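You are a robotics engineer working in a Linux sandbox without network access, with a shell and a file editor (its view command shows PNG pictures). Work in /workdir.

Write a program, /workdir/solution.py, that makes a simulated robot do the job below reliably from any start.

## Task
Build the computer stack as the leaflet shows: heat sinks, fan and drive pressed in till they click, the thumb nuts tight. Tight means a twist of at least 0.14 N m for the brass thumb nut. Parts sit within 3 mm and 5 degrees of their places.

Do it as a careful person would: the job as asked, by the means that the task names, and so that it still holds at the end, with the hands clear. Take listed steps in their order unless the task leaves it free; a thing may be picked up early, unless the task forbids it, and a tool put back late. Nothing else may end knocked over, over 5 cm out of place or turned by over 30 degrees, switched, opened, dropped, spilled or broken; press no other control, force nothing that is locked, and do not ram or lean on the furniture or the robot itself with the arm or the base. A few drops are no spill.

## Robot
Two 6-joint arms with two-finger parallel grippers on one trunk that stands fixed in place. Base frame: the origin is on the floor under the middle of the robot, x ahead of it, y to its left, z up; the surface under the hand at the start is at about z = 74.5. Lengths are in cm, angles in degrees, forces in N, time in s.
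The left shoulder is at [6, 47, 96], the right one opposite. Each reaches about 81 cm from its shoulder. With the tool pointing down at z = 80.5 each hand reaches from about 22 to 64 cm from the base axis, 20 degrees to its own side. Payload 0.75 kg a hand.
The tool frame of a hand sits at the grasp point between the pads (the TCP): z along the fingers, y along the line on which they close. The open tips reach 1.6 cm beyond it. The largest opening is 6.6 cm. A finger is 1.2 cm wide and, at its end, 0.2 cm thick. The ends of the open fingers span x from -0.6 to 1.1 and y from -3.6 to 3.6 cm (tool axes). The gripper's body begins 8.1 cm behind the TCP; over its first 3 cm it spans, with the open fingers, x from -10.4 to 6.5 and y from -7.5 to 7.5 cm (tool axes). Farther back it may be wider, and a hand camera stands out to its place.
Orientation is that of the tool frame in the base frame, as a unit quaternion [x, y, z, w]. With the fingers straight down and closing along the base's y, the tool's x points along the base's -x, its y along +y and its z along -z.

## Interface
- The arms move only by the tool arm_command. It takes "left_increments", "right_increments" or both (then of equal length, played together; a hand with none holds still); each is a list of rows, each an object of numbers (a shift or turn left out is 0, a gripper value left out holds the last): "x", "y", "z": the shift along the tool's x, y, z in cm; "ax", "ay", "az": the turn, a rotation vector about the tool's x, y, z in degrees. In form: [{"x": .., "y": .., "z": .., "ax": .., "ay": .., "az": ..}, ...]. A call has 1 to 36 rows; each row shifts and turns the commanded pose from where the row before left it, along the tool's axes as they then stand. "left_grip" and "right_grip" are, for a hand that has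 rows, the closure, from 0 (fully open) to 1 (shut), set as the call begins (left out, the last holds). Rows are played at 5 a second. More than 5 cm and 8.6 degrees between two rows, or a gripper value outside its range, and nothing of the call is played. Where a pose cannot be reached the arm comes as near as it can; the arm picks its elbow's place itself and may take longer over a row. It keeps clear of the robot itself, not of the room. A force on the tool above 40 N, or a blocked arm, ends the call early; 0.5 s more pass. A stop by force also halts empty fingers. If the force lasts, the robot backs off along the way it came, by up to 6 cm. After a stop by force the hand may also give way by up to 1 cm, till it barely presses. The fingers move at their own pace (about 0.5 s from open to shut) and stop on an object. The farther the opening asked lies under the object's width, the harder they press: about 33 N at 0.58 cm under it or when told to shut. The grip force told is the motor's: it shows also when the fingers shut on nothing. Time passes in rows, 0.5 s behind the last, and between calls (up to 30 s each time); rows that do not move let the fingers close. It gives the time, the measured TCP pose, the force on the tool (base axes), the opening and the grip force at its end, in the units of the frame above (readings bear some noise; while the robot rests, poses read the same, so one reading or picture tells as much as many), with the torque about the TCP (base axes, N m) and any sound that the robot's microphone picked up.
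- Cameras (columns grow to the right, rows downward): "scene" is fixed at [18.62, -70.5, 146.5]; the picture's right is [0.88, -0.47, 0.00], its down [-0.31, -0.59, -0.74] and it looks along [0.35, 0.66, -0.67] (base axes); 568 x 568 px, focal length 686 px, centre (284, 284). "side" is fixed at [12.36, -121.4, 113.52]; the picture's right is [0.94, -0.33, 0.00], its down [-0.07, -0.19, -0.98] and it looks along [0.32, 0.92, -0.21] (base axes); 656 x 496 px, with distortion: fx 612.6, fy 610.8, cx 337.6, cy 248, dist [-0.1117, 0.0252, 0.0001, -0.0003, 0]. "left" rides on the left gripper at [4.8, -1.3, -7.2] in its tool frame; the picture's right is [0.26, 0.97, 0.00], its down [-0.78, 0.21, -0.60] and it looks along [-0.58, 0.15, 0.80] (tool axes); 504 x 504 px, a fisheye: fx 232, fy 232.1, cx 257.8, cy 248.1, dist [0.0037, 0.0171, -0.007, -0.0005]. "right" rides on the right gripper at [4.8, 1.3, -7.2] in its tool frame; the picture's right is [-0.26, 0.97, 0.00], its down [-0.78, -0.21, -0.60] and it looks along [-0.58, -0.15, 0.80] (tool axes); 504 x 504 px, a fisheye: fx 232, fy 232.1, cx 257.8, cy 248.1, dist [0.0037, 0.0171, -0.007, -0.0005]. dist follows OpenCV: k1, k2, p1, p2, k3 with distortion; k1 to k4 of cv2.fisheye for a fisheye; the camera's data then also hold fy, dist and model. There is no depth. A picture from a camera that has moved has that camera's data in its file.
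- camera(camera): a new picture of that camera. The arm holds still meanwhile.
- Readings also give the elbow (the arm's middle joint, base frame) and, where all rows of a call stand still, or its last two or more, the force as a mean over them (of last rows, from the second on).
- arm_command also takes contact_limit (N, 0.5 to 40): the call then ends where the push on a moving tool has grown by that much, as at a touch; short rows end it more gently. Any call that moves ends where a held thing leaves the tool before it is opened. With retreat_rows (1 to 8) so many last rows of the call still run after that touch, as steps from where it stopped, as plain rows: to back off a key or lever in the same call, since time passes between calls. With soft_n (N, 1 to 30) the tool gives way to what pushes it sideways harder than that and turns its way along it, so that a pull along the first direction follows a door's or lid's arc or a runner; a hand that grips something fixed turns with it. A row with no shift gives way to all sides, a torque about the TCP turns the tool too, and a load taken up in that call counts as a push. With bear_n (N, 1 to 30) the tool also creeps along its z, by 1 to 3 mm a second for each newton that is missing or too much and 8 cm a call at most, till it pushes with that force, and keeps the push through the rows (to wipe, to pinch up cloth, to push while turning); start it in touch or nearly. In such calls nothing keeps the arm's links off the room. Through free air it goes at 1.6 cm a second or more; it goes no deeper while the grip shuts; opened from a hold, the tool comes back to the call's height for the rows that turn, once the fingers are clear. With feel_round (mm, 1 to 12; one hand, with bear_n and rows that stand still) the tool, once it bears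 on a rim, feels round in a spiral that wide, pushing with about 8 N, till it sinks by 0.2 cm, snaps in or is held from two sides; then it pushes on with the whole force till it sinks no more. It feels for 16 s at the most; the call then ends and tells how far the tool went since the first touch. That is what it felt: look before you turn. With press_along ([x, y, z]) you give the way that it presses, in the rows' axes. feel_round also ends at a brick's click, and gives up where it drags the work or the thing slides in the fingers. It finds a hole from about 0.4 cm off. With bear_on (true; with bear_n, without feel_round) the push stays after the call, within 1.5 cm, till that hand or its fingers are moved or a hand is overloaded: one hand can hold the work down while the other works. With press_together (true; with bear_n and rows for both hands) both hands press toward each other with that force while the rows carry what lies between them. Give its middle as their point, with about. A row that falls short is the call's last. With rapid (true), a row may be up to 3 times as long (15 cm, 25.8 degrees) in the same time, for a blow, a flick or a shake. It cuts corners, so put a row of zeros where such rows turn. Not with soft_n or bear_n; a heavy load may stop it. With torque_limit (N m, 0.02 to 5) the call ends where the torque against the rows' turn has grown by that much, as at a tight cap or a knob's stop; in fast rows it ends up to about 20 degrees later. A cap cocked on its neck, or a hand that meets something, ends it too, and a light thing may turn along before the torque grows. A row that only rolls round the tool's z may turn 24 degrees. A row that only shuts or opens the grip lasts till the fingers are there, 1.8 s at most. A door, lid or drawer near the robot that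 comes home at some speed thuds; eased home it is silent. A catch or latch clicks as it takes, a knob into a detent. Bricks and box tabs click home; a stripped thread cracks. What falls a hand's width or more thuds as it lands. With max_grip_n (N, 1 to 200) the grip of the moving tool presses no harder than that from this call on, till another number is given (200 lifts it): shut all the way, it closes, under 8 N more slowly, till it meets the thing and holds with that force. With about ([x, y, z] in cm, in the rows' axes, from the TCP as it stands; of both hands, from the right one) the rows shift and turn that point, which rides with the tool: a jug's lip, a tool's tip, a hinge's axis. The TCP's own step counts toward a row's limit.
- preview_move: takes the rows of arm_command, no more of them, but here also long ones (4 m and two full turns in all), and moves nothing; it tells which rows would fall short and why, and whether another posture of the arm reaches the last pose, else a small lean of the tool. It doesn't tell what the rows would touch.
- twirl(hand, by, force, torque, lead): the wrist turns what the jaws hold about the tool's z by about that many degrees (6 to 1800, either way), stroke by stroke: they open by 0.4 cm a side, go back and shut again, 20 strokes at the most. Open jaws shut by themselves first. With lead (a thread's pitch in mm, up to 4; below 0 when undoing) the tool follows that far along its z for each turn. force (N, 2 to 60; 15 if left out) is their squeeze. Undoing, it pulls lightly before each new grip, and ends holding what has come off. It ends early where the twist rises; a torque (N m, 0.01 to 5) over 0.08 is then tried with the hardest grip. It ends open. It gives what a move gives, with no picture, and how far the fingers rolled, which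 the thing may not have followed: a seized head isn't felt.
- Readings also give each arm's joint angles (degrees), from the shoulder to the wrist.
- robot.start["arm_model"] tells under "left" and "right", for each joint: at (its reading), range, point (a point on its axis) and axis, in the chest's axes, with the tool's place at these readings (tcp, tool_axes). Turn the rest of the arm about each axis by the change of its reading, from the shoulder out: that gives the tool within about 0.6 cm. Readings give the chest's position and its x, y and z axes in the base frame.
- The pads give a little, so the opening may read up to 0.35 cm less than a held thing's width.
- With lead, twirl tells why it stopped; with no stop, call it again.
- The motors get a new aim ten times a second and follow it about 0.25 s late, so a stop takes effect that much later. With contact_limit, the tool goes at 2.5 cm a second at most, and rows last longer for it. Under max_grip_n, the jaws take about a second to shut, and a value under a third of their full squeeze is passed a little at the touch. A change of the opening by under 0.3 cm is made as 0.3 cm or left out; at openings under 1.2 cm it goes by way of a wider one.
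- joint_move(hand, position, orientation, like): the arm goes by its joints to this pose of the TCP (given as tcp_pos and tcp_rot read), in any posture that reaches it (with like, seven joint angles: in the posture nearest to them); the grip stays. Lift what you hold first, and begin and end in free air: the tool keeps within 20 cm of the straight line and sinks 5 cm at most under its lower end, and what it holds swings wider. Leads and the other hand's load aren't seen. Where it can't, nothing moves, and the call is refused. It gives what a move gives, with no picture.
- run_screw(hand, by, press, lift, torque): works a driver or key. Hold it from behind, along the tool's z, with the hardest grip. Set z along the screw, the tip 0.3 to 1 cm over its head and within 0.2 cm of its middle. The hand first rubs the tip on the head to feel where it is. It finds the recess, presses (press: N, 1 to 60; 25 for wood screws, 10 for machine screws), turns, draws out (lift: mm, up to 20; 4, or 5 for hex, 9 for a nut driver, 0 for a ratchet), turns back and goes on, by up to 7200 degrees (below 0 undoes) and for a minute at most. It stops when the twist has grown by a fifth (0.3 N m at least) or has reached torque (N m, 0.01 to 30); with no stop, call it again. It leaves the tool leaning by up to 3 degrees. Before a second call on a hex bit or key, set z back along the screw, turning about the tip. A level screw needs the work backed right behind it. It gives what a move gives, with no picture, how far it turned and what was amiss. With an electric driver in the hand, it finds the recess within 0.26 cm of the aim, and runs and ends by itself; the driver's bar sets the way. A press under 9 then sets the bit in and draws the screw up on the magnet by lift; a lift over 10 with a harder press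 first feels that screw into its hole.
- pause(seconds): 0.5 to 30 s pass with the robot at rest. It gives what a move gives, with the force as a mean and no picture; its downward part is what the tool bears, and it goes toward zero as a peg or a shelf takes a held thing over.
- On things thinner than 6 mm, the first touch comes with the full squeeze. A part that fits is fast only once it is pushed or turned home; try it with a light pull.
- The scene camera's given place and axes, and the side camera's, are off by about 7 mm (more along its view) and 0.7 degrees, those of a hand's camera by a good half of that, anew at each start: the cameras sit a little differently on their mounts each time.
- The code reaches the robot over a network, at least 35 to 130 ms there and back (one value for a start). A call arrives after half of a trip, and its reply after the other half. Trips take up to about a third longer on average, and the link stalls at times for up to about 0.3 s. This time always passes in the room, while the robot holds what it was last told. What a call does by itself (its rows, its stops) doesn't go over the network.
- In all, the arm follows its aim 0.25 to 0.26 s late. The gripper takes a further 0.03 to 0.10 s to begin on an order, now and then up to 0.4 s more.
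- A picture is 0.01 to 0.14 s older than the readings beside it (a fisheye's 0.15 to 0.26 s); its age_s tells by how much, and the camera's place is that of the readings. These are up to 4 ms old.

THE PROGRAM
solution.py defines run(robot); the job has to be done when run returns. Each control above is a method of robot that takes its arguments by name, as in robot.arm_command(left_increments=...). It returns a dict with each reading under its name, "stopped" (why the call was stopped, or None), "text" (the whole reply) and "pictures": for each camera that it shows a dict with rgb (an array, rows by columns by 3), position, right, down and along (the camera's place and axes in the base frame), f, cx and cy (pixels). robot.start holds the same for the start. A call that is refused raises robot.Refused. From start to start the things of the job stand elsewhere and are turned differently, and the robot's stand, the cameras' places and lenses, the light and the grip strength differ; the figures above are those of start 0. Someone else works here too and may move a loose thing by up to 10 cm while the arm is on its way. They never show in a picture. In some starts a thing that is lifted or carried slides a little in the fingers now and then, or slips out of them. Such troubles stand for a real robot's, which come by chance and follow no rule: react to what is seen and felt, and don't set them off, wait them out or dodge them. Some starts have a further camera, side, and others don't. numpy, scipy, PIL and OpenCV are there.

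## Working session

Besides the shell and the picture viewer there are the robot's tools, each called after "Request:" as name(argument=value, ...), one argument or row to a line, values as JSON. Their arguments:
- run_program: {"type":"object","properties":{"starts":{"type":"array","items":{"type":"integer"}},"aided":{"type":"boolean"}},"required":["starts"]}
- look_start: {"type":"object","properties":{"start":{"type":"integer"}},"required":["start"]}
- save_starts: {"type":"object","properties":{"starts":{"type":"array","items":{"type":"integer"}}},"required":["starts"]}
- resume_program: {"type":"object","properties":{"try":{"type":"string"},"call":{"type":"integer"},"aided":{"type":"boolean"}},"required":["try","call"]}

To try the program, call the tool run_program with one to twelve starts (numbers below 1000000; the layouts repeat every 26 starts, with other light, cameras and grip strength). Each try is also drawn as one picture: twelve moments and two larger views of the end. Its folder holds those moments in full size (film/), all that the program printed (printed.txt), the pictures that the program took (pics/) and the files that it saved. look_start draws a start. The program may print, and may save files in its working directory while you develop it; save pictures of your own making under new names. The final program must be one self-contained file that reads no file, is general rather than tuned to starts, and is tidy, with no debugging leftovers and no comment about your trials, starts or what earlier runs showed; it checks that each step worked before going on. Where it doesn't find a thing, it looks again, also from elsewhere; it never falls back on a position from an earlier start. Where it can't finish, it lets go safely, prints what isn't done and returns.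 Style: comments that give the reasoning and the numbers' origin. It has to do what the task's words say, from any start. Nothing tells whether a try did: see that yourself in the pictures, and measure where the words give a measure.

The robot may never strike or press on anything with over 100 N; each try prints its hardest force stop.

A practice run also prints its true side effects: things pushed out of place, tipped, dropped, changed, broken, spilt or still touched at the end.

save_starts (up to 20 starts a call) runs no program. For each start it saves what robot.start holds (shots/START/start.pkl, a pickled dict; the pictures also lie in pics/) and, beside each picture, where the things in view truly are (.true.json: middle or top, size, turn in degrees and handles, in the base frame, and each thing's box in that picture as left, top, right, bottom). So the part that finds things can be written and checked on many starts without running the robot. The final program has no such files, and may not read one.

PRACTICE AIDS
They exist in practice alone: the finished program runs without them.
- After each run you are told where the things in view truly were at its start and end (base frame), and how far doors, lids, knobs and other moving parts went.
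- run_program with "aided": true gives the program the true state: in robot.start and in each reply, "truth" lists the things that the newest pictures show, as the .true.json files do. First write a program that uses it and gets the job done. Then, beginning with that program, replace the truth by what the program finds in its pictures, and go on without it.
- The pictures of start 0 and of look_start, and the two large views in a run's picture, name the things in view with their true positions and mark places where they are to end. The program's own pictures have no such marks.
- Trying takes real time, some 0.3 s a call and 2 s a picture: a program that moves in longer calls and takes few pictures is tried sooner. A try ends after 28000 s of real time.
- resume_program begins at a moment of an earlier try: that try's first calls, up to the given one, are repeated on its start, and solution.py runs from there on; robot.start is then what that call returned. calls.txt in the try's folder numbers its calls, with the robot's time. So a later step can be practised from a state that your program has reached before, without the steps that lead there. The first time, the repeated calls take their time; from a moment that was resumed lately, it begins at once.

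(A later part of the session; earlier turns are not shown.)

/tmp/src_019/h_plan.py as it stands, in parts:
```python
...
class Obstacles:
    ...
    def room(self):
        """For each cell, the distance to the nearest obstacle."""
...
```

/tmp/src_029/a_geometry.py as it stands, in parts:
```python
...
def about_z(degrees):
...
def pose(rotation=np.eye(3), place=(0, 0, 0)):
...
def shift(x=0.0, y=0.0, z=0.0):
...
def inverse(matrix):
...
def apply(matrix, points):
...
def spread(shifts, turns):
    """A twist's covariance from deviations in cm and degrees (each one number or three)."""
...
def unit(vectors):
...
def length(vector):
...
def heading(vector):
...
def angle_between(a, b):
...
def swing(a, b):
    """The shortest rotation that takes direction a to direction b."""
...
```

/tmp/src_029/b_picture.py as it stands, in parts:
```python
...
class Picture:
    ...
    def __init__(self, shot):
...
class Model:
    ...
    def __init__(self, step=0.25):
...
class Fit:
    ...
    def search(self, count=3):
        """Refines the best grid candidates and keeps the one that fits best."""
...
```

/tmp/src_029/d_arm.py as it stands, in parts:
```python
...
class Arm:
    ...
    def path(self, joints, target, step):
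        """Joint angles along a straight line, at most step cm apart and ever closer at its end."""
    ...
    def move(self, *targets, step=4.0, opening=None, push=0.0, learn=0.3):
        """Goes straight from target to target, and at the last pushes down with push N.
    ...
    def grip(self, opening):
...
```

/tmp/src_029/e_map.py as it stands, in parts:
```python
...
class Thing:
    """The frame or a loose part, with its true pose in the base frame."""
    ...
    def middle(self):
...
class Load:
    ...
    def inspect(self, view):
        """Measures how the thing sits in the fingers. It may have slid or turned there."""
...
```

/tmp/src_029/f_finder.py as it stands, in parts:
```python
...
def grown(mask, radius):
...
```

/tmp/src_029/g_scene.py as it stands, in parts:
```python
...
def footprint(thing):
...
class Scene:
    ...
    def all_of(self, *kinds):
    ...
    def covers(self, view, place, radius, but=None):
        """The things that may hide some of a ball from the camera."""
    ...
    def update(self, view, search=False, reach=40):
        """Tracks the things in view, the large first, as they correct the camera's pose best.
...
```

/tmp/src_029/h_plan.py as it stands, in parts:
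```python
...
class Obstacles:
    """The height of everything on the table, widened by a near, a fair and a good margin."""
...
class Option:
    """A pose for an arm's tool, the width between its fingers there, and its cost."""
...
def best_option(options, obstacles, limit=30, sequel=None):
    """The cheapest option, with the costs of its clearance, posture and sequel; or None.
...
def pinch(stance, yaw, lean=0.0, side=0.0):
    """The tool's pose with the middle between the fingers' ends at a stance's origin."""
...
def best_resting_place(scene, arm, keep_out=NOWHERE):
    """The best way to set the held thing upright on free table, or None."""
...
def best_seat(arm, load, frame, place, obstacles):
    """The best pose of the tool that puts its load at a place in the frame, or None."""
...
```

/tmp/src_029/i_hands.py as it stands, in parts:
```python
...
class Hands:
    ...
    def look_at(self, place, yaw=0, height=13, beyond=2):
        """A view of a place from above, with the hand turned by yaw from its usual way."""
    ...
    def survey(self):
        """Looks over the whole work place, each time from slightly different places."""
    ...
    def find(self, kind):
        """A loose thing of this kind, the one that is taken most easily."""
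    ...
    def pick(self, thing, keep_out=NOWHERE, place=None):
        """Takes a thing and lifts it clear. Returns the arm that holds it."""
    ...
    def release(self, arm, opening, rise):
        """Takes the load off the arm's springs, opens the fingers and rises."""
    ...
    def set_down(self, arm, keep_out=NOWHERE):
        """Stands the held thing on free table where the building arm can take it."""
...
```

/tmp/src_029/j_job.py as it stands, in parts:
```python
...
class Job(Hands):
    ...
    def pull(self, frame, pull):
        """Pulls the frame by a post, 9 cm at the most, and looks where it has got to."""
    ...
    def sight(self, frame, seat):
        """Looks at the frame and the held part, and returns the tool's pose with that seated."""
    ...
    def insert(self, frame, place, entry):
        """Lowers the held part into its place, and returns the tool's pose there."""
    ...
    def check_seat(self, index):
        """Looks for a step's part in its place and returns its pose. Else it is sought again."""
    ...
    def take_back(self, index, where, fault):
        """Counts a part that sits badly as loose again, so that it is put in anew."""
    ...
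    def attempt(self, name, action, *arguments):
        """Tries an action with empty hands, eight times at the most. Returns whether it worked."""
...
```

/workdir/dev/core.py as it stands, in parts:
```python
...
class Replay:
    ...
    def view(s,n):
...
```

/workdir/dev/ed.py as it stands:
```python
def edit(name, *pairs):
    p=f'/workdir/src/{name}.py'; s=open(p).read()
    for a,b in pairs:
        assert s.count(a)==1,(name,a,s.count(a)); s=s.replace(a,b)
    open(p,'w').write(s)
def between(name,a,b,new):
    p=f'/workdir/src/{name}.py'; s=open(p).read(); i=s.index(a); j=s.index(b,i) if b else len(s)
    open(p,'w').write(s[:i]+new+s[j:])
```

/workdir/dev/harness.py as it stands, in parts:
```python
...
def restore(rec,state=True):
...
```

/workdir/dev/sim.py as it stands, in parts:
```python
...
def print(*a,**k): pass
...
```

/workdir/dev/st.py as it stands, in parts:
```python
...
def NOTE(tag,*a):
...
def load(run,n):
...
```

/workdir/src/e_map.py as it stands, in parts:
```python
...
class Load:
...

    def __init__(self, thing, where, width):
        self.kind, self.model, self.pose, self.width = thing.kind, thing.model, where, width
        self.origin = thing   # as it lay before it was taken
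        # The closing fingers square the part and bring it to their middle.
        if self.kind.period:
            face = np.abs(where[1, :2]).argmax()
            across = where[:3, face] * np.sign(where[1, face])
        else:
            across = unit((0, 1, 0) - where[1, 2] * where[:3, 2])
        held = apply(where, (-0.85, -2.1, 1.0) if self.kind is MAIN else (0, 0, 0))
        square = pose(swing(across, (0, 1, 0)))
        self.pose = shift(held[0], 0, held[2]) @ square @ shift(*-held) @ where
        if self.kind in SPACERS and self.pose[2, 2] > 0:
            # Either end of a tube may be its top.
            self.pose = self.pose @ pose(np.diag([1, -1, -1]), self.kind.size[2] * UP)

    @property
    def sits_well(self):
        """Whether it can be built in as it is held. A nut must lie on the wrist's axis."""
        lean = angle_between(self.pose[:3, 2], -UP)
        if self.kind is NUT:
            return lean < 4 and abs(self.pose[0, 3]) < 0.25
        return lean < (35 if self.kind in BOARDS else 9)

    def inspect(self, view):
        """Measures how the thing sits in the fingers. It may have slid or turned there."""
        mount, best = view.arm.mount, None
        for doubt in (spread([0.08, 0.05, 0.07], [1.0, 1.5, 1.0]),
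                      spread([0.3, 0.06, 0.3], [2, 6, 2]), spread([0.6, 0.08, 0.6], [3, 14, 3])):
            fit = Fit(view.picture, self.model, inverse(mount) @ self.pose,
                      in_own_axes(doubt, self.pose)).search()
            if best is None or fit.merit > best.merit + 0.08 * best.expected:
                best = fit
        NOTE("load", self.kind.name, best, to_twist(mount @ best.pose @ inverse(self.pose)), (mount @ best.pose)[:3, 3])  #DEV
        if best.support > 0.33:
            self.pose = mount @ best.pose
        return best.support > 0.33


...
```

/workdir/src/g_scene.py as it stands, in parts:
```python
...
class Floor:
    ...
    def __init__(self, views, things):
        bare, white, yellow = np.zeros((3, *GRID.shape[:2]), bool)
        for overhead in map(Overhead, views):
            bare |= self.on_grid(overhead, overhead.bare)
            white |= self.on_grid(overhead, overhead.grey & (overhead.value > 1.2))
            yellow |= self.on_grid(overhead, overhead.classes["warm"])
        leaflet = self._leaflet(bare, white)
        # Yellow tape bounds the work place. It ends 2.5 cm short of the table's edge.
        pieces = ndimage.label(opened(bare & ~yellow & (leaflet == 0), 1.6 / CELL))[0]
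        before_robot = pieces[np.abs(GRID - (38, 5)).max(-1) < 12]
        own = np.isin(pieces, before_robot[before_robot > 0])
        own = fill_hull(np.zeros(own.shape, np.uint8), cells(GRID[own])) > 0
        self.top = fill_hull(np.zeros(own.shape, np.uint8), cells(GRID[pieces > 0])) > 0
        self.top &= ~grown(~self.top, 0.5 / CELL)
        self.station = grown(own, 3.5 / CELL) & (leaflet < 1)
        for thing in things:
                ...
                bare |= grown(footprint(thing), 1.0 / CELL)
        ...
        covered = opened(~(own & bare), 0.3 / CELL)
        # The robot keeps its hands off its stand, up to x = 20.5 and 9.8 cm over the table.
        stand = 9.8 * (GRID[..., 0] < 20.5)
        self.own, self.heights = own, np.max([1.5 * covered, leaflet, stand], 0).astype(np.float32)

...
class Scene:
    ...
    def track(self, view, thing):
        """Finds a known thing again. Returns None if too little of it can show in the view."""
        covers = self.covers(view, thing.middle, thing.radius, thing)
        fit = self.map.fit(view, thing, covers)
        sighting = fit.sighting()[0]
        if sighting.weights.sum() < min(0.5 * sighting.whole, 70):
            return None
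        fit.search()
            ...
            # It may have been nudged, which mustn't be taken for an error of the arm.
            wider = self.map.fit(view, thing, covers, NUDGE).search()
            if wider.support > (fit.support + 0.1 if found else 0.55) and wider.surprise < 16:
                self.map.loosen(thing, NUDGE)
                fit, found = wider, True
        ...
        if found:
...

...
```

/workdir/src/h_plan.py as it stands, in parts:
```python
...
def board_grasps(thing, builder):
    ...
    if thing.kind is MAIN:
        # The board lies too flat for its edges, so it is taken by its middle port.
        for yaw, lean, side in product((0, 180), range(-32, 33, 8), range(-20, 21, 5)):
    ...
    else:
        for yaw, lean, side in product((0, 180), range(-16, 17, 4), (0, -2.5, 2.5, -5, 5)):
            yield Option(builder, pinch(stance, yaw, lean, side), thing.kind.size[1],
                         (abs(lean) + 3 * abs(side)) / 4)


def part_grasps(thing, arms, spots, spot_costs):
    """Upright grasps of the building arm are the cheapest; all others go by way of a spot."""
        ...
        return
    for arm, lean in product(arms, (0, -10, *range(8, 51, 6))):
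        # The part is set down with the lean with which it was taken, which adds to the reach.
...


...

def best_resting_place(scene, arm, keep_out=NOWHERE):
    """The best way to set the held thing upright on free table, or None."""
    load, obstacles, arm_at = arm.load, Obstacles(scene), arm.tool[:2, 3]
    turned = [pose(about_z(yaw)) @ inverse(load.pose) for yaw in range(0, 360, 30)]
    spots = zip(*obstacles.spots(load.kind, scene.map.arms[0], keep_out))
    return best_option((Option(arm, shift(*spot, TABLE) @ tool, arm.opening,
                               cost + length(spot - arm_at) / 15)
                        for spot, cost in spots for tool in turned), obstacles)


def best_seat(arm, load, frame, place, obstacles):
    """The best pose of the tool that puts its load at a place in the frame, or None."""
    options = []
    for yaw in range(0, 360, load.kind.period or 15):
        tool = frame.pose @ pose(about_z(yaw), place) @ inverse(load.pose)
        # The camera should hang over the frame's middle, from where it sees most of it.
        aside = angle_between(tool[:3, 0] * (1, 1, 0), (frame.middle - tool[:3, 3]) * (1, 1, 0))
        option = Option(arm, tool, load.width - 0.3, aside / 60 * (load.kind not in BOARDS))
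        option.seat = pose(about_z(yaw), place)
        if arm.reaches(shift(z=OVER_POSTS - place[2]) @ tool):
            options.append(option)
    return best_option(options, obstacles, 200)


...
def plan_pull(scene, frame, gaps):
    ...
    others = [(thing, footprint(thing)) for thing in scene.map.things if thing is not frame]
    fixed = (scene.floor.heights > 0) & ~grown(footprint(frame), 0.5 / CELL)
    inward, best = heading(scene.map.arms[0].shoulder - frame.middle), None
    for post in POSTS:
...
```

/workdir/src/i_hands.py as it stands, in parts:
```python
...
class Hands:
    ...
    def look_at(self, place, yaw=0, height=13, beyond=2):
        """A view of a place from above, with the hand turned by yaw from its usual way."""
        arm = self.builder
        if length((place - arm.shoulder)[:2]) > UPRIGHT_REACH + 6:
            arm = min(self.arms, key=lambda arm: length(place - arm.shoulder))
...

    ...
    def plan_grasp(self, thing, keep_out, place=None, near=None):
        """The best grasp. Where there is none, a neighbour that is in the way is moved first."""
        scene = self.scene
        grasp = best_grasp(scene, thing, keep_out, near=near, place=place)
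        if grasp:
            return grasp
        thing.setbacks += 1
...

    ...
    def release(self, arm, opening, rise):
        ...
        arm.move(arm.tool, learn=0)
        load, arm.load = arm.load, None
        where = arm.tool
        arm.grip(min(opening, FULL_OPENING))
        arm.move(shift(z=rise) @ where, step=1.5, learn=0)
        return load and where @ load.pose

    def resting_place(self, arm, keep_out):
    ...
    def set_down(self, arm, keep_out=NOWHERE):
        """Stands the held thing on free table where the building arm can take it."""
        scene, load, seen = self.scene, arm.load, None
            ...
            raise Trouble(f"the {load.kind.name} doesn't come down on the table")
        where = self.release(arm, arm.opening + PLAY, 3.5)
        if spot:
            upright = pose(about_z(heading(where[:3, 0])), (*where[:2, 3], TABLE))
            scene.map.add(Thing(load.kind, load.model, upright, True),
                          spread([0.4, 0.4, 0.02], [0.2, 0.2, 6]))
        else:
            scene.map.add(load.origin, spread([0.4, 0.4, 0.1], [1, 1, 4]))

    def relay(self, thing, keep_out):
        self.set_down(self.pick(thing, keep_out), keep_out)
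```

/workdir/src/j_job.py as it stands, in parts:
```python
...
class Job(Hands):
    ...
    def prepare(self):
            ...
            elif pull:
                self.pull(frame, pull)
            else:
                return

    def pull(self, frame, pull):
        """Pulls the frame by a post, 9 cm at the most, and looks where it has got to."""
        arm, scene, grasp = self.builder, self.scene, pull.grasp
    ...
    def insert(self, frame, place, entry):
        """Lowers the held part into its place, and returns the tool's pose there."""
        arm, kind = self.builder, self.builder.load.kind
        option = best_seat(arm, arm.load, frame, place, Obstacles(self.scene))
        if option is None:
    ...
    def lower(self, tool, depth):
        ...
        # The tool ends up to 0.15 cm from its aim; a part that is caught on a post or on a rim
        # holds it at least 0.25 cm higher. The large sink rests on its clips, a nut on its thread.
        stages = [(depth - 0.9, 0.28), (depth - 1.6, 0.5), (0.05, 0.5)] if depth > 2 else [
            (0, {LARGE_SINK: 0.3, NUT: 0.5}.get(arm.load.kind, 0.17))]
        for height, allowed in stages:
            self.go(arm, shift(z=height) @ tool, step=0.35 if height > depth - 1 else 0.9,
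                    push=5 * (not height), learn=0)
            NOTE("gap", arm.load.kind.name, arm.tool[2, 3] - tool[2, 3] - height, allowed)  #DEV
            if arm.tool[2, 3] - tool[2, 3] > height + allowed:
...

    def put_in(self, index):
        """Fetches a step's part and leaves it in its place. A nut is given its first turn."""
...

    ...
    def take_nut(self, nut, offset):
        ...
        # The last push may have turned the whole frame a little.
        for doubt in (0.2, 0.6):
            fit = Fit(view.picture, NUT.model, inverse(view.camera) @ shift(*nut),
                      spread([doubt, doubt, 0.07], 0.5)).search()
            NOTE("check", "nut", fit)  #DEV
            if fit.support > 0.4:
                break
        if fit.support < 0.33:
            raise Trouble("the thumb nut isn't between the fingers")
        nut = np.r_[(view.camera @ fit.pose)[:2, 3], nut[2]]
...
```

View /workdir/v/a.png

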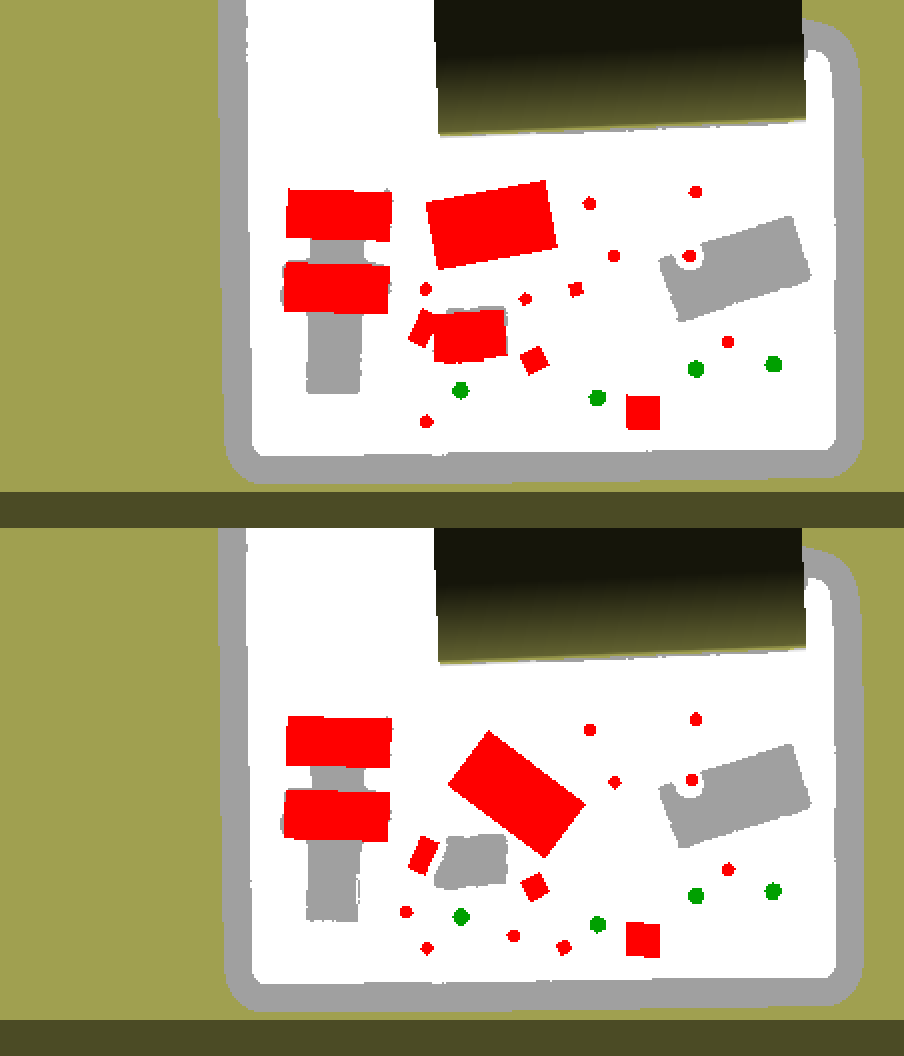

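```bash
cd /workdir && for r in runs/029_start*; do echo $r; grep -E "track frame.*False|trouble" $r/notes.txt | cut -c1-120 | head -24; done
```

```text
runs/029_start54
32 t48 track frame sup 0.88 exp 449 sur 25 False
472 t780 trouble the short spacer isn't where it was
474 t782 trouble the short spacer can't be reached
474 t782 trouble the short spacer can't be reached
474 t782 trouble the short spacer can't be reached
474 t782 trouble the short spacer can't be reached
474 t782 trouble the short spacer can't be reached
474 t782 trouble the short spacer can't be reached
474 t782 trouble the short spacer can't be reached
runs/029_start56
839 t1425 track frame sup 0.10 exp 681 sur 4 False
841 t1434 track frame sup 0.10 exp 437 sur 4 False
841 t1434 trouble the frame isn't where it was
843 t1437 track frame sup 0.14 exp 575 sur 15 False
845 t1445 track frame sup 0.28 exp 748 sur 23 False
982 t1689 track frame sup 0.38 exp 515 sur 1 False
1089 t1882 track frame sup 0.12 exp 463 sur 6 False
1091 t1890 track frame sup 0.11 exp 415 sur 11 False
1091 t1890 trouble the frame isn't where it was
1093 t1894 track frame sup 0.12 exp 577 sur 5 False
1095 t1901 track frame sup 0.12 exp 715 sur 13 False
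runs/029_start60
479 t1030 trouble the large heat sink didn't click
492 t1052 track frame sup 0.65 exp 314 sur 29 False
492 t1052 trouble the frame isn't where it was
1183 t2165 track frame sup 0.12 exp 422 sur 6 False
1185 t2174 track frame sup 0.09 exp 451 sur 7 False
1185 t2174 trouble the frame isn't where it was
1187 t2178 track frame sup 0.13 exp 700 sur 16 False
runs/029_start61
runs/029_start62
329 t565 track frame sup 0.69 exp 799 sur 25 False
331 t570 track frame sup 0.67 exp 854 sur 17 False
331 t570 trouble the frame isn't where it was
runs/029_start63
51 t126 trouble the main board can't be reached
51 t126 trouble the main board can't be reached
51 t126 trouble the main board can't be reached
51 t126 trouble the main board can't be reached
51 t126 trouble the main board can't be reached
51 t126 trouble the main board can't be reached
51 t126 trouble the main board can't be reached
51 t126 trouble the main board can't be reached
runs/029_start64
404 t668 track frame sup 0.71 exp 691 sur 20 False
404 t668 trouble the frame isn't where it was
424 t696 track frame sup 0.71 exp 689 sur 21 False
424 t696 trouble the frame isn't where it was
444 t724 track frame sup 0.72 exp 690 sur 21 False
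444 t724 trouble the frame isn't where it was
464 t751 track frame sup 0.72 exp 692 sur 21 False
464 t751 trouble the frame isn't where it was
484 t778 track frame sup 0.71 exp 679 sur 20 False
484 t778 trouble the frame isn't where it was
734 t1178 trouble the thumb nut isn't between the fingers
759 t1203 track frame sup 0.40 exp 499 sur 13 False
871 t1399 track frame sup 0.22 exp 323 sur 47 False
runs/029_start66
580 t969 trouble the top panel is caught above its place
582 t971 trouble the top panel isn't where it was
617 t1012 trouble the top panel is caught above its place
640 t1039 trouble the top panel is caught above its place
642 t1041 trouble the top panel isn't where it was
646 t1046 trouble the top panel isn't where it was
670 t1076 trouble the top panel is caught above its place
691 t1101 trouble the top panel is caught above its place
runs/029_start67
377 t611 track frame sup 0.69 exp 668 sur 21 False
377 t611 trouble the frame isn't where it was
484 t770 trouble the short spacer isn't where it was
803 t1250 trouble the thumb nut isn't where it was
runs/029_start68
317 t589 trouble the long spacer has slid in the fingers
327 t604 trouble the long spacer isn't where it was
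768 t1327 track frame sup 0.69 exp 638 sur 26 False
961 t1650 trouble the thumb nut slipped out of the fingers
1087 t1865 trouble the thumb nut isn't between the fingers
1118 t1897 trouble the thumb nut isn't between the fingers
1150 t1930 trouble the thumb nut isn't between the fingers
1191 t1972 trouble the thumb nut isn't between the fingers
1214 t1996 trouble the thumb nut isn't between the fingers
1235 t2018 trouble the thumb nut isn't between the fingers
1256 t2040 trouble the thumb nut isn't between the fingers
1279 t2064 trouble the thumb nut isn't between the fingers
runs/029_start69
258 t456 trouble the long spacer isn't where it was
403 t675 trouble the fan doesn't go into its place
515 t845 track frame sup 0.76 exp 639 sur 26 False
515 t845 trouble the frame isn't where it was
801 t1297 track frame sup 0.50 exp 411 sur 20 False
803 t1306 track frame sup 0.70 exp 390 sur 31 False
803 t1306 trouble the frame isn't where it was
805 t1309 track frame sup 0.69 exp 690 sur 27 False
```

```bash
cd /workdir && cat > /tmp/d2.py <<'E'
exec(open('/workdir/dev/st.py').read())
def show(run,n,warm=()):
    job,R=load(run,n); sc=job.scene
    for k in warm:
        v=R.view(k); sc.update(v,reach=24)
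    v=R.view(n); fr=sc.all_of(FRAME)[0]; a=v.arm
    f=sc.map.fit(v,fr,sc.covers(v,fr.middle,fr.radius,fr)).search()
    sd=np.sqrt(np.diag(f.doubt))
    print(run,n,'sup %.2f sur %.0f'%(f.support,f.surprise),'twist',f.twist[:3],f.twist[3:]/DEG,'sd',sd[:3],sd[3:]/DEG,'joints',(v.read_joints/DEG).round(0),'off',(a.offsets/DEG).round(2))
show('029_start64',404); show('029_start64',424);show('029_start62',329);show('029_start62',331);show('029_start67',377);show('029_start69',515);show('029_start69',803);show('029_start68',768)
E
python /tmp/d2.py; sed -n '/^39[0-9] /p;/^40[0-9] /p;/^41[0-9] /p' runs/029_start64/notes.txt | grep -v " move " | cut -c1-150
```

```text
029_start64 404 sup 0.68 sur 18 twist [ 0.04 -0.01  0.01] [0.52 0.08 0.02] sd [0.13 0.13 0.04] [0.12 0.12 0.82] joints [39. 44. 60.  1. 77. 31.] off [-0.29 -0.44  0.56 -0.55 -0.07  3.84]
029_start64 424 sup 0.69 sur 20 twist [-0.02  0.    0.03] [0.54 0.08 0.06] sd [0.13 0.13 0.04] [0.12 0.12 0.82] joints [39. 44. 60.  1. 76. 31.] off [-0.29 -0.44  0.56 -0.55 -0.07  3.84]
029_start62 329 sup 0.68 sur 15 twist [-0.07  0.01  0.02] [ 0.48  0.06 -0.02] sd [0.13 0.13 0.04] [0.13 0.13 0.82] joints [ 28.  29.  88.  -2.  64. -66.] off [-1.17 -0.43  0.32  1.4  -0.16  3.61]
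029_start62 331 sup 0.67 sur 14 twist [-0.04 -0.02 -0.01] [ 0.47 -0.02 -0.01] sd [0.13 0.13 0.04] [0.13 0.13 0.82] joints [25. 29. 84. -2. 67. -3.] off [-1.17 -0.43  0.32  1.4  -0.16  3.61]
029_start67 377 sup 0.68 sur 21 twist [-0.04 -0.03 -0.01] [ 0.56  0.06 -0.03] sd [0.13 0.13 0.04] [0.12 0.12 0.82] joints [ 29.  46.  57.  -3.  77. -37.] off [-1.26 -0.13 -0.12  3.05 -0.86  2.49]
029_start69 515 sup 0.74 sur 24 twist [-0.04 -0.01  0.02] [-0.61  0.06  0.09] sd [0.13 0.13 0.04] [0.13 0.13 0.82] joints [41. 40. 70. -2. 69. 70.] off [-1.15 -0.18  0.02  2.31  1.63 -0.96]
029_start69 803 sup 0.05 sur 3 twist [ 0.06 -0.08 -0.02] [0.04 0.02 0.06] sd [0.06 0.06 0.04] [0.13 0.13 0.18] joints [48. 40. 63. -2. 75.  0.] off [-1.15 -0.16 -0.01  2.31  1.63 -0.96]
029_start68 768 sup 0.07 sur 7 twist [0.06 0.12 0.02] [-0.06  0.03 -0.06] sd [0.06 0.05 0.04] [0.12 0.12 0.18] joints [ 45.  25.  95.   0.  59. 119.] off [ 0.12  0.18 -0.39 -0.61  1.62  0.65]
392 t645 call arm_command None heard: snap
392 t645 gap press [ 0.04 -0.17 -0.04] 6 [2.2, -3.1, 16.2]
393 t647 step 10
395 t650 track frame sup 0.58 exp 689 sur 9 True
395 t650 track short spacer sup 0.53 exp 60 sur 2 True
395 t650 track short spacer sup 0.64 exp 60 sur 2 True
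395 t650 grasp left short spacer [52.83 16.97 75.6 ] 0.00 0.47
399 t657 closed 1.24 1.40 [-0.03 -0.01  0.08][-0.  -0.1 -0.1] True
401 t658 load short spacer sup 0.70 exp 30 sur 2 [-0.05  0.02 -0.  ][ 0.4 -0.8  0. ] [0.22 0.   2.84]
401 t658 seat short spacer 2.07
404 t668 track frame sup 0.71 exp 691 sur 20 False
404 t668 trouble the frame isn't where it was
406 t672 track frame sup 0.72 exp 460 sur 3 True
406 t672 track thumb nut sup 0.87 exp 33 sur 0 True
408 t675 load short spacer sup 0.66 exp 29 sur 0 [0.   0.   0.02][ 0.  -0.4 -0. ] [0.2  0.   2.86]
408 t675 track frame sup 0.62 exp 194 sur 5 True
408 t675 rest left short spacer [38.5 23.5 74.5] 0.03
416 t686 track frame sup 0.65 exp 381 sur 7 True
416 t686 track short spacer sup 0.51 exp 60 sur 0 True
416 t686 grasp left short spacer [38.54 23.43 75.6 ] 0.00 0.03
```

```bash
cd /workdir && awk '$1>=557 && $1<=620' runs/029_start66/notes.txt | grep -v " move " | cut -c1-170; cat dev/stat.py | head -40
```

```text
558 t935 track frame sup 0.62 exp 865 sur 7 True
558 t935 check short spacer sup 0.40 exp 37 sur 0 [-0.01  0.05 -0.05][0.2 0.3 0. ]
558 t935 step 14
560 t942 track top panel sup 0.84 exp 291 sur 5 True
560 t942 grasp left top panel [49.66 31.17 76.09] 0.02 0.55
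562 t944 settle 1 0.06 [-0.03  0.05  0.02]
564 t947 closed 5.80 5.90 [0.01 0.04 0.02][-0.   0.1 -0.2] True
566 t949 load top panel sup 0.69 exp 273 sur 0 [0.03 0.01 0.03][ 0.2 -0.1  0.3] [0.31 0.01 1.26]
566 t949 seat top panel 0.12
568 t954 track frame sup 0.58 exp 532 sur 1 True
568 t954 load top panel sup 0.55 exp 273 sur 0 [ 0. -0. -0.][-0. -0. -0.] [0.31 0.01 1.26]
571 t960 track thumb nut sup 0.72 exp 40 sur 2 True
571 t960 load top panel sup 0.67 exp 273 sur 0 [-0.  0. -0.][ 0.1  0.1 -0. ] [0.31 0.01 1.26]
574 t963 settle 2 0.06 [0.03 0.04 0.09]
575 t965 gap top panel 0.15 0.17
580 t969 track frame sup 0.62 exp 407 sur 1 True
580 t969 track thumb nut sup 0.73 exp 40 sur 0 True
580 t969 check top panel sup 0.46 exp 277 sur 10 [0.14 0.21 0.31][-0.1 -2.5 -0.2]
580 t969 trouble the top panel is caught above its place
582 t971 track top panel sup 0.41 exp 266 sur 6 False
582 t971 track thumb nut sup 0.72 exp 40 sur 0 True
582 t971 trouble the top panel isn't where it was
584 t973 track frame sup 0.65 exp 273 sur 1 True
584 t973 track top panel sup 0.75 exp 261 sur 6 True
584 t973 track thumb nut sup 0.69 exp 39 sur 0 True
586 t976 track top panel sup 0.46 exp 276 sur 6 True
586 t976 track thumb nut sup 0.72 exp 40 sur 0 True
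586 t976 grasp left top panel [37.18  8.05 81.43] 0.00 2.00
589 t980 settle 2 0.07 [ 0.05 -0.05  0.17]
591 t983 closed 5.80 5.90 [0.05 0.15 0.  ][ 0.  -0.  -0.1] True
593 t984 load top panel sup 0.66 exp 274 sur 11 [-0.04  0.    0.19][-0.7 -1.6  0.4] [0.13 0.02 1.23]
593 t984 seat top panel 0.00
595 t987 track frame sup 0.58 exp 509 sur 2 True
595 t987 load top panel sup 0.59 exp 274 sur 0 [ 0.   -0.01  0.01][ 0.1 -0.2  0. ] [0.13 0.01 1.23]
598 t992 track thumb nut sup 0.71 exp 40 sur 2 True
598 t992 load top panel sup 0.67 exp 274 sur 0 [-0.  0. -0.][-0.2  0.1 -0. ] [0.13 0.01 1.23]
603 t997 settle 4 0.06 [0.05 0.03 0.06]
604 t999 gap top panel 0.33 0.17
606 t1000 track thumb nut sup 0.73 exp 40 sur 0 True
606 t1000 load top panel sup 0.66 exp 274 sur 0 [-0. -0. -0.][-0.   0.2 -0. ] [0.13 0.01 1.23]
611 t1006 settle 4 0.11 [ 0.06 -0.04  0.21]
612 t1008 gap top panel -0.01 0.17
617 t1012 track frame sup 0.62 exp 407 sur 3 True
617 t1012 track thumb nut sup 0.75 exp 40 sur 0 True
617 t1012 check top panel sup 0.52 exp 271 sur 4 [0.1  0.09 0.17][-0.1 -2.   0.6]
617 t1012 trouble the top panel is caught above its place
619 t1014 track frame sup 0.83 exp 78 sur 1 True
619 t1014 track top panel sup 0.53 exp 256 sur 1 True
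619 t1014 track thumb nut sup 0.74 exp 40 sur 0 True
619 t1014 grasp left top panel [37.19  8.08 81.29] 0.01 1.52
import sys,re,collections,numpy as np
S=collections.defaultdict(list); G=collections.defaultdict(list); T=collections.Counter()
for f in sys.argv[1:]:
    for l in open(f+'/notes.txt',errors='ignore'):
        m=re.match(r'\d+ t\d+ check (.*) sup (\S+) exp (\S+) sur \S+ \[(.*?)\]\[(.*?)\]',l)
        if m: S[m[1]].append([float(m[2]),float(m[3])]+[float(x) for x in m[4].split()])
        m=re.match(r'\d+ t\d+ gap (\D*) (\S+) (\S+)$',l)
        if m: G[m[1],m[3]].append(float(m[2]))
        m=re.match(r'\d+ t\d+ trouble (.*)',l)
        if m: T[m[1]]+=1
np.set_printoptions(precision=2,suppress=True,linewidth=150)
for k,v in S.items():
    v=np.array(v); ok=v[v[:,0]>.35]; print('%-16s'%k,len(v),'low',np.sort(v[:,0])[:5],'med %.2f exp %.0f'%tuple(np.median(v[:,:2],0)),'off',ok[:,2:].mean(0),ok[:,2:].std(0))
for k,v in sorted(G.items()): print(k,len(v),'over',sum(x>float(k[1]) for x in v),np.percentile(v,[0,50,75,90,100]))
print(T)
```

```bash
cd /workdir && python dev/stat.py runs/029_start* runs/028_start*; grep -h " gap " runs/029_start*/notes.txt runs/028_start*/notes.txt | awk '$0~/spacer|add-on/' | awk '{if ($(NF-1)>$NF) print $4,$5,$(NF-1),$NF}' | sort | uniq -c | sort -k2,3 -k4n | awk '{printf "%s %s:%s(%s) ", $2,$4,$5,$1}'
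```

```text
main board       10 low [0.7  0.77 0.77 0.8  0.83] med 0.84 exp 291 off [-0.   -0.   -0.01] [0.02 0.03 0.03]
large heat sink  12 low [0.58 0.71 0.74 0.76 0.77] med 0.79 exp 51 off [-0.02  0.06  0.11] [0.03 0.07 0.05]
small heat sink  10 low [0.7  0.73 0.73 0.76 0.77] med 0.79 exp 28 off [-0.06  0.01  0.06] [0.04 0.02 0.03]
long spacer      40 low [0.49 0.66 0.66 0.7  0.73] med 0.81 exp 42 off [ 0.01  0.   -0.09] [0.17 0.09 0.08]
add-on board     10 low [0.74 0.75 0.76 0.76 0.78] med 0.79 exp 364 off [ 0.   -0.   -0.04] [0.02 0.03 0.01]
fan              10 low [0.68 0.73 0.74 0.76 0.76] med 0.77 exp 84 off [0.01 0.02 0.12] [0.04 0.04 0.06]
drive            10 low [0.78 0.8  0.8  0.8  0.85] med 0.85 exp 56 off [ 0.06  0.01 -0.04] [0.03 0.03 0.04]
short spacer     39 low [0.4  0.42 0.44 0.46 0.47] med 0.60 exp 37 off [ 0.02  0.02 -0.16] [0.08 0.05 0.05]
top panel        13 low [0.46 0.47 0.49 0.52 0.52] med 0.65 exp 236 off [0.04 0.06 0.08] [0.06 0.07 0.11]
thumb nut        76 low [0.37 0.44 0.46 0.5  0.5 ] med 0.69 exp 40 off [0.01 0.02 0.  ] [0.09 0.07 0.16]
nut              330 low [0.12 0.13 0.16 0.21 0.29] med 0.66 exp 40 off [-0.02  0.02 -0.05] [0.15 0.15 0.04]
('add-on board', '0.28') 10 over 0 [-0.13  0.07  0.1   0.12  0.23]
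('add-on board', '0.50') 20 over 0 [-0.15  0.09  0.15  0.19  0.29]
('drive', '0.17') 11 over 1 [-0.05 -0.02 -0.01 -0.01  0.24]
('fan', '0.17') 17 over 7 [0.02 0.07 0.22 0.35 0.38]
('large heat sink', '0.30') 11 over 0 [0.05 0.16 0.18 0.19 0.19]
('long spacer', '0.28') 67 over 19 [-0.26  0.15  0.29  0.35  0.46]
('long spacer', '0.50') 88 over 8 [-0.27  0.04  0.2   0.43  0.95]
('main board', '0.17') 10 over 0 [-0.02  0.02  0.04  0.05  0.06]
('short spacer', '0.28') 46 over 7 [-0.34  0.01  0.16  0.55  0.64]
('short spacer', '0.50') 78 over 0 [-0.21 -0.02  0.1   0.24  0.49]
('small heat sink', '0.17') 12 over 1 [-0.04  0.05  0.14  0.17  0.22]
('thumb nut', '0.50') 32 over 0 [0.12 0.29 0.32 0.36 0.39]
('top panel', '0.17') 15 over 2 [-0.04  0.    0.08  0.25  0.33]
Counter({"the frame isn't where it was": 13, "the thumb nut isn't between the fingers": 9, "the main board can't be reached": 8, "the short spacer can't be reached": 7, 'the top panel is caught above its place': 5, "the top panel isn't where it was": 3, "the short spacer isn't where it was": 2, "the long spacer isn't where it was": 2, "the large heat sink didn't click": 1, "the thumb nut isn't where it was": 1, 'the long spacer has slid in the fingers': 1, 'the thumb nut slipped out of the fingers': 1, "the fan doesn't go into its place": 1})
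long 0.29:0.28(3) long 0.30:0.28(2) long 0.31:0.28(1) long 0.32:0.28(1) long 0.33:0.28(2) long 0.34:0.28(1) long 0.35:0.28(2) long 0.36:0.28(1) long 0.37:0.28(1) long 0.39:0.28(2) long 0.42:0.28(2) long 0.46:0.28(1) long 0.59:0.50(1) long 0.72:0.50(1) long 0.80:0.50(1) long 0.83:0.50(1) long 0.84:0.50(2) long 0.85:0.50(1) long 0.95:0.50(1) short 0.52:0.28(1) short 0.54:0.28(1) short 0.55:0.28(2) short 0.56:0.28(1) short 0.60:0.28(1) short 0.64:0.28(1) 
```

```bash
cd /workdir && python - <<'E'
import sys; sys.path.insert(0,'dev')
from ed import *
# 4: stand, second grasp family
edit('g_scene',("""up to x = 20.5 and 9.8 cm over the table.
        stand = 9.8 * (GRID[..., 0] < 20.5)""","""up to x = 19.5 and 9.8 cm over the table.
        stand = 9.8 * (GRID[..., 0] < 19.5)"""),
("""        covers = self.covers(view, thing.middle, thing.radius, thing)
        fit = self.map.fit(view, thing, covers)
""","""        covers = self.covers(view, thing.middle, thing.radius, thing)
        # The boards have 0.45 mm of play on the posts, which passes for a tilt of the frame.
        play = spread(0, [0.3, 0.3, 0]) * (thing.kind is FRAME and self.built > 0)
        fit = self.map.fit(view, thing, covers, play)
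"""),
("""            wider = self.map.fit(view, thing, covers, NUDGE).search()
            if wider.support > (fit.support + 0.1 if found else 0.55) and wider.surprise < 16:
""","""            wider = self.map.fit(view, thing, covers, play + NUDGE).search()
            if wider.support > (fit.support + 0.1 if found else 0.55) and (
                    wider.surprise < (40 if thing.kind is FRAME else 16)):
"""))
between('h_plan',"        # The board lies too flat for its edges","    else:\n        for yaw, lean, side in product((0, 180), range(-16","""        # The board lies too flat for its edges, so it is taken across its middle port,
        # or else along the row of all three.
        for yaw, lean, side in product(range(0, 360, 90), range(-32, 33, 8), range(-20, 21, 5)):
            along = yaw % 180 > 0
            tool = pinch(stance @ shift(-0.95 if along else -0.85, -2.1), yaw, lean, side)
            yield Option(builder, tool, 4.8 if along else 1.6, 3 * along
                         + (abs(lean) + 3 * abs(side)) / 8 + angle_between(tool[:3, 2], -UP) / 20)
""")
# 3: lying tubes
between('h_plan',"def part_grasps(","    for arm, lean in product(arms, (0, -10",'''def lying_grasps(thing, arms, yaws=(0, 180), leans=(-35, -30, 55, 60), cost=8):
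    """Grasps of a tube that has fallen over.

    The usual ones lean so far, one way or the other, that the hand can turn it upright.
    """
    stance = pose(about_z(heading(thing.pose[:3, 2])), thing.middle - 0.15 * UP)
    return [Option(arm, pinch(stance, yaw, lean), thing.kind.size[2 if yaw % 180 else 0],
                   cost + abs(lean) / 20 + 2 * (yaw % 180 > 0))
            for arm, yaw, lean in product(arms, yaws, leans)]


def part_grasps(thing, arms, spots, spot_costs):
    """Upright grasps of the building arm are the cheapest; all others go by way of a spot."""
    kind = thing.kind
    if thing.lying:
        # If it is hemmed in, it is first laid down where there is more room.
        yield from lying_grasps(thing, arms)
        yield from lying_grasps(thing, arms, range(0, 360, 90), range(-15, 26, 10), 35)
        return
''')
between('h_plan',"def best_resting_place(","def best_seat(",'''def best_resting_place(scene, arm, keep_out=NOWHERE):
    """The best way to set the held thing on free table, or None.

    It is to stand upright, or else to lie so that it can be turned upright from there.
    """
    def raising(option):
        tube = Thing(load.kind, load.model, option.tool @ load.pose)
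        return 0 if best_option(lying_grasps(tube, scene.map.arms), obstacles, 8) else np.inf

    load, obstacles, arm_at = arm.load, Obstacles(scene), arm.tool[:2, 3]
    rest, stays_lying = np.eye(4), load.origin.lying and load.lean > 63
    if stays_lying:
        rest = shift(*load.kind.size[0] / 2 * UP - load.origin.middle) @ load.origin.pose
    turned = [pose(about_z(yaw)) @ rest @ inverse(load.pose) for yaw in range(0, 360, 30)]
    spots = zip(*obstacles.spots(load.kind, scene.map.arms[0], keep_out))
    return best_option((Option(arm, shift(*spot, TABLE) @ tool, arm.opening,
                               cost + length(spot - arm_at) / 15)
                        for spot, cost in spots for tool in turned), obstacles,
                       sequel=stays_lying and raising)


''')
between('e_map',"    def __init__(self, thing, where, width):","    def inspect(",'''    def __init__(self, thing, where, width):
        self.kind, self.model, self.width = thing.kind, thing.model, width
        kind = self.kind
        # Either end of a tube may be its top.
        upend = np.eye(4)
        if kind in SPACERS and where[2, 2] > 0:
            upend = pose(np.diag([1, -1, -1]), kind.size[2] * UP)
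        where = where @ upend
        self.origin = Thing(kind, self.model, thing.pose @ upend, thing.on_table)   # as it lay
        # The closing fingers square the part and bring it to their middle.
        face = np.abs(where[1, :3]).argmax()
        across = where[:3, face] * np.sign(where[1, face])
        if not kind.period and face < 2:
            across = unit((0, 1, 0) - where[1, 2] * where[:3, 2])
        held = apply(where, (-0.95, -2.1, 1.0) if kind is MAIN else kind.size[2] / 2 * UP)
        square = pose(swing(across, (0, 1, 0)))
        self.pose = shift(held[0], 0, held[2]) @ square @ shift(*-held) @ where

    @property
    def lean(self):
        return angle_between(self.pose[:3, 2], -UP)

    @property
    def sits_well(self):
        """Whether it can be built in as it is held. A nut must lie on the wrist's axis."""
        if self.kind is NUT:
            return self.lean < 4 and abs(self.pose[0, 3]) < 0.25
        return self.lean < (35 if self.kind in BOARDS else 9)

''')
edit('i_hands',("""            upright = pose(about_z(heading(where[:3, 0])), (*where[:2, 3], TABLE))
            scene.map.add(Thing(load.kind, load.model, upright, True),
                          spread([0.4, 0.4, 0.02], [0.2, 0.2, 6]))
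""","""            scene.map.add(Thing(load.kind, load.model, shift(*moved[:2]) @ place, True),
                          spread([0.4, 0.4, 0.02], [0.2, 0.2, 6]))
"""),
("""        where = self.release(arm, arm.opening + PLAY, 3.5)
""","""        moved = (arm.tool @ load.pose - place)[:3, 3]
        self.release(arm, arm.opening + PLAY, 3.5)
"""),
("""        load, arm.load = arm.load, None
        where = arm.tool
        arm.grip(min(opening, FULL_OPENING))
        arm.move(shift(z=rise) @ where, step=1.5, learn=0)
        return load and where @ load.pose
""","""        arm.load, where = None, arm.tool
        arm.grip(min(opening, FULL_OPENING))
        arm.move(shift(z=rise) @ where, step=1.5, learn=0)
"""),
('"""Stands the held thing on free table','"""Sets the held thing on free table'),
("""        self.set_down(self.pick(thing, keep_out), keep_out)
""","""        self.set_down(self.pick(thing, keep_out), keep_out)
        if thing.kind is MAIN:
            # Only now does it show what the board was resting on.
            self.scene.update(self.look_at(thing.middle), search=True)
"""))
# 6
edit('h_plan',("""    fixed = (scene.floor.heights > 0) & ~grown(footprint(frame), 0.5 / CELL)
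""","""    fixed = scene.floor.heights > 0
    for thing in scene.all_of(FRAME, MAIN):
        fixed &= ~grown(footprint(thing), 1.0 / CELL) | (scene.floor.heights > 1.5)
"""))
edit('j_job',("""        scene = self.scene
        for _ in range(20):
            frame = self.find(FRAME)
""","""        scene, pulls = self.scene, 0
        for _ in range(20):
            frame = self.find(FRAME)
"""),
("""                self.pull(frame, pull)
""","""                self.pull(frame, pull)
                pulls += 1
                if pulls % 5 == 0:
                    # That many pulls hint at something on the map that isn't there.
                    self.survey()
"""),
# 7
("""        # holds it at least 0.25 cm higher. The large sink rests on its clips, a nut on its thread.
        stages = [(depth - 0.9, 0.28), (depth - 1.6, 0.5), (0.05, 0.5)] if depth > 2 else [
            (0, {LARGE_SINK: 0.3, NUT: 0.5}.get(arm.load.kind, 0.17))]
""","""        # holds it at least 0.25 cm higher. Parts that snap rest on their clips, 0.15 cm high
        # at the most, and a nut rests on its thread.
        stages = [(depth - 0.9, 0.28), (depth - 1.6, 0.5), (0.05, 0.5)] if depth > 2 else [
            (0, {MAIN: 0.17, PANEL: 0.17, SMALL_SINK: 0.2, NUT: 0.5}.get(kind, 0.3))]
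"""),
("""        arm = self.builder
        # The tool ends up""","""        arm, kind = self.builder, self.builder.load.kind
        # The tool ends up"""),
("""            NOTE("gap", arm.load.kind.name,""","""            if kind is PANEL:
                self.wiggle(tool)
            NOTE("gap", kind.name,"""),
# 1
('''    def put_in(self, index):''','''    def wiggle(self, tool):
        """Rocks the held panel to and fro, since one end may be caught on the posts' shoulders.

        Sideways the arm gives by 0.3 cm a newton, so these are gentle nudges.
        """
        arm = self.builder
        panel, hold = shift(z=-0.15) @ tool @ arm.load.pose, inverse(arm.load.pose)
        nudges = [(2.5, 0, 0), (-2.5, 0, 0), (0, 0.5, 0), (0, -0.5, 0), (0, 0, 0.5), (0, 0, -0.5),
                  (1.5, 0, 0), (-1.5, 0, 0), (0, 0, 0)]
        self.go(arm, *[panel @ pose(about_z(yaw), (x, y, 0)) @ hold
                       for yaw, x, y in nudges for _ in range(2)], step=0.7, learn=0)

    def put_in(self, index):'''),
# 2
("""        for doubt in (0.2, 0.6):
            fit = Fit(view.picture, NUT.model, inverse(view.camera) @ shift(*nut),
                      spread([doubt, doubt, 0.07], 0.5)).search()
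            NOTE("check", "nut", fit)  #DEV
            if fit.support > 0.4:
                break
        if fit.support < 0.33:
""","""        fit = max((Fit(view.picture, NUT.model, inverse(view.camera) @ shift(*nut),
                       spread([doubt, doubt, 0.07], 0.5)).search() for doubt in (0.2, 0.6)),
                  key=lambda fit: fit.support)
        NOTE("check", "nut", fit)  #DEV
        # A blurred nut still has a support of 0.3, whereas an empty place has about 0.12.
        if fit.support < 0.22:
"""))
E
grep -n "origin" src/*.py | head -20
```

```text
src/b_picture.py:151:        """A block on the origin with its outline.
src/c_models.py:3:# Each part's origin lies in the middle of its underside. The frame's x runs to
src/e_map.py:65:        self.origin = Thing(kind, self.model, thing.pose @ upend, thing.on_table)   # as it lay
src/h_plan.py:119:    """The tool's pose with the middle between the fingers' ends at a stance's origin."""
src/h_plan.py:218:    rest, stays_lying = np.eye(4), load.origin.lying and load.lean > 63
src/h_plan.py:220:        rest = shift(*load.kind.size[0] / 2 * UP - load.origin.middle) @ load.origin.pose
src/i_hands.py:249:            tool = spot.tool if spot else load.origin.pose @ inverse(load.pose)
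src/i_hands.py:271:            scene.map.add(load.origin, spread([0.4, 0.4, 0.1], [1, 1, 4]))
```

```bash
cd /workdir && cat > solution.py <<'E'
RESUME=('029_start66',557)
exec(open('/workdir/dev/harness.py').read())
def experiment(rec):
    job=restore(rec); sight=job.sight
    for err in [(0,0,0),(.8,0,0),(-.8,0,0),(0,.09,0),(0,-.09,0),(0,0,.09),(0,0,-.09),(.6,.05,.06),(-.6,-.05,.06),(0,0,0)]:
        job.sight=lambda f,seat: sight(f,seat@pose(about_z(err[0]),(err[1],err[2],0)))
        def step():
            job.put_in(14)
        if not job.attempt('panel',step): break
        try:
            where=job.check_seat(14); res='ok'
            job.take_back(14,where,'again')
        except Trouble as t: res=str(t)
        tr=[t for t in rec.log[-1][2].get('truth',[]) if 'panel' in t['name']]
        print(err,res,[(t['centre'][2],t['tilt']) for t in tr])
E
```

```text
(no output)
```

Request:
resume_program(
  try="029_start66",
  call=557,
  aided=true,
)

```text
start 66: the program ran to its end; ended at 974 s after 22 calls; force stops 0; side effects: none; picture: runs/030_start66/film.png
truly, at the start (base frame, cm): stack frame middle [36.7, 8.0, 78.2], turned 105.0 degrees; main board middle [28.2, 28.1, 76.8], turned 0.0 degrees; add-on board middle [39.9, 31.1, 76.2], turned -89.0 degrees; vented top panel middle [49.1, 31.2, 75.8], turned -89.0 degrees; long spacer middle [53.9, -0.1, 76.0], turned -70.0 degrees; short spacer middle [37.4, -3.0, 75.6], turned 22.0 degrees; long spacer middle [27.5, 8.1, 76.0], turned 164.0 degrees; short spacer middle [61.7, -22.3, 75.6], turned -85.0 degrees; long spacer middle [49.3, -0.3, 76.0], turned 105.0 degrees; short spacer middle [37.4, -10.1, 75.6], turned 119.0 degrees; long spacer middle [38.8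, -29.0, 76.0], turned -36.0 degrees; short spacer middle [44.8, -16.5, 76.2], turned 132.0 degrees; large heat sink middle [32.3, -18.5, 75.3], turned 138.0 degrees; small heat sink middle [25.6, -27.4, 75.2], turned 108.0 degrees; small fan middle [53.3, 5.4, 75.1], turned -170.0 degrees; finned drive middle [52.5, 17.0, 75.1], turned 20.0 degrees
truly, at the end (base frame, cm): stack frame middle [36.7, 8.0, 78.2], turned 105.0 degrees; main board middle [36.6, 8.0, 77.1], turned 105.0 degrees; add-on board middle [36.7, 8.0, 79.1], turned 105.0 degrees; vented top panel middle [36.7, 7.9, 81.1], turned -75.0 degrees; long spacer middle [33.1, 12.8, 77.1], turned 145.0 degrees; short spacer middle [40.3, 3.2, 79.8], turned -127.0 degrees; long spacer middle [40.3, 3.2, 77.1], turned 135.0 degrees; short spacer middle [33.1, 12.9, 79.8], turned 159.0 degrees; long spacer middle [36.0, 2.1, 77.1], turned 121.0 degrees; short spacer middle [37.3, 14.0, 79.8], turned -105.0 degrees; long spacer middle [37.3, 13.9, 77.1], turned 129.0 degrees; short spacer middle [36.0, 2.0, 79.8], turned 130.0 degrees; large heat sink middle [35.9, 6.8, 77.3], turned -74.0 degrees; small heat sink middle [35.6, 11.0, 77.2], turned 106.0 degrees; small fan middle [37.3, 5.8, 79.3], turned -165.0 degrees; finned drive middle [36.0, 10.6, 79.3], turned -75.0 degrees
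Traceback (most recent call last):
  File "<string>", line 74, in run
  File "solution.py", line 14, in experiment
    tr=[t for t in rec.log[-1][2].get('truth',[]) if 'panel' in t['name']]
                   ~~~~~~~~~~~^^^
TypeError: 'NoneType' object is not subscriptable
calls 580 sim 974 real 51 cpu 5 mem 183
```

```bash
cd /workdir && sed -i "s/rec.log\[-1\]\[2\].get('truth',\[\])/rec.robot.camera(camera='scene').get('truth',[])/" solution.py && cat dev/rec.py
```

```text
# recording proxy for development runs
import pickle,cv2,numpy as np
def packed(r):
    r=dict(r); r['pictures']={k:dict(p,rgb=p['rgb'] if p['rgb'].ndim<3 else cv2.imencode('.jpg',np.ascontiguousarray(p['rgb'][...,::-1]),[1,96,cv2.IMWRITE_JPEG_SAMPLING_FACTOR,cv2.IMWRITE_JPEG_SAMPLING_FACTOR_444])[1]) for k,p in r.get('pictures',{}).items()}
    return r
class Rec:
    def __init__(s,robot):
        s._r=robot; s.start=robot.start; s.Refused=robot.Refused; s.log=[('start',{},robot.start)]; s.f=open('log.pks','wb'); s.n=0
    def __getattr__(s,name):
        f=getattr(s._r,name)
        def g(**kw):
            r=f(**kw); s.log.append((name,kw,r)); s.save(); return r
        return g
    def save(s):
        for k in range(s.n,len(s.log)):
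            e=s.log[k]; pickle.dump((e[0],e[1],packed(e[2])),s.f); s.log[k]=None
        s.n=len(s.log); s.f.flush()
```

```bash
cd /workdir && sed -i "s/rec.robot.camera/rec.camera/" solution.py && cat solution.py | tail -3
```

```text
        except Trouble as t: res=str(t)
        tr=[t for t in rec.camera(camera='scene').get('truth',[]) if 'panel' in t['name']]
        print(err,res,[(t['centre'][2],t['tilt']) for t in tr])
```

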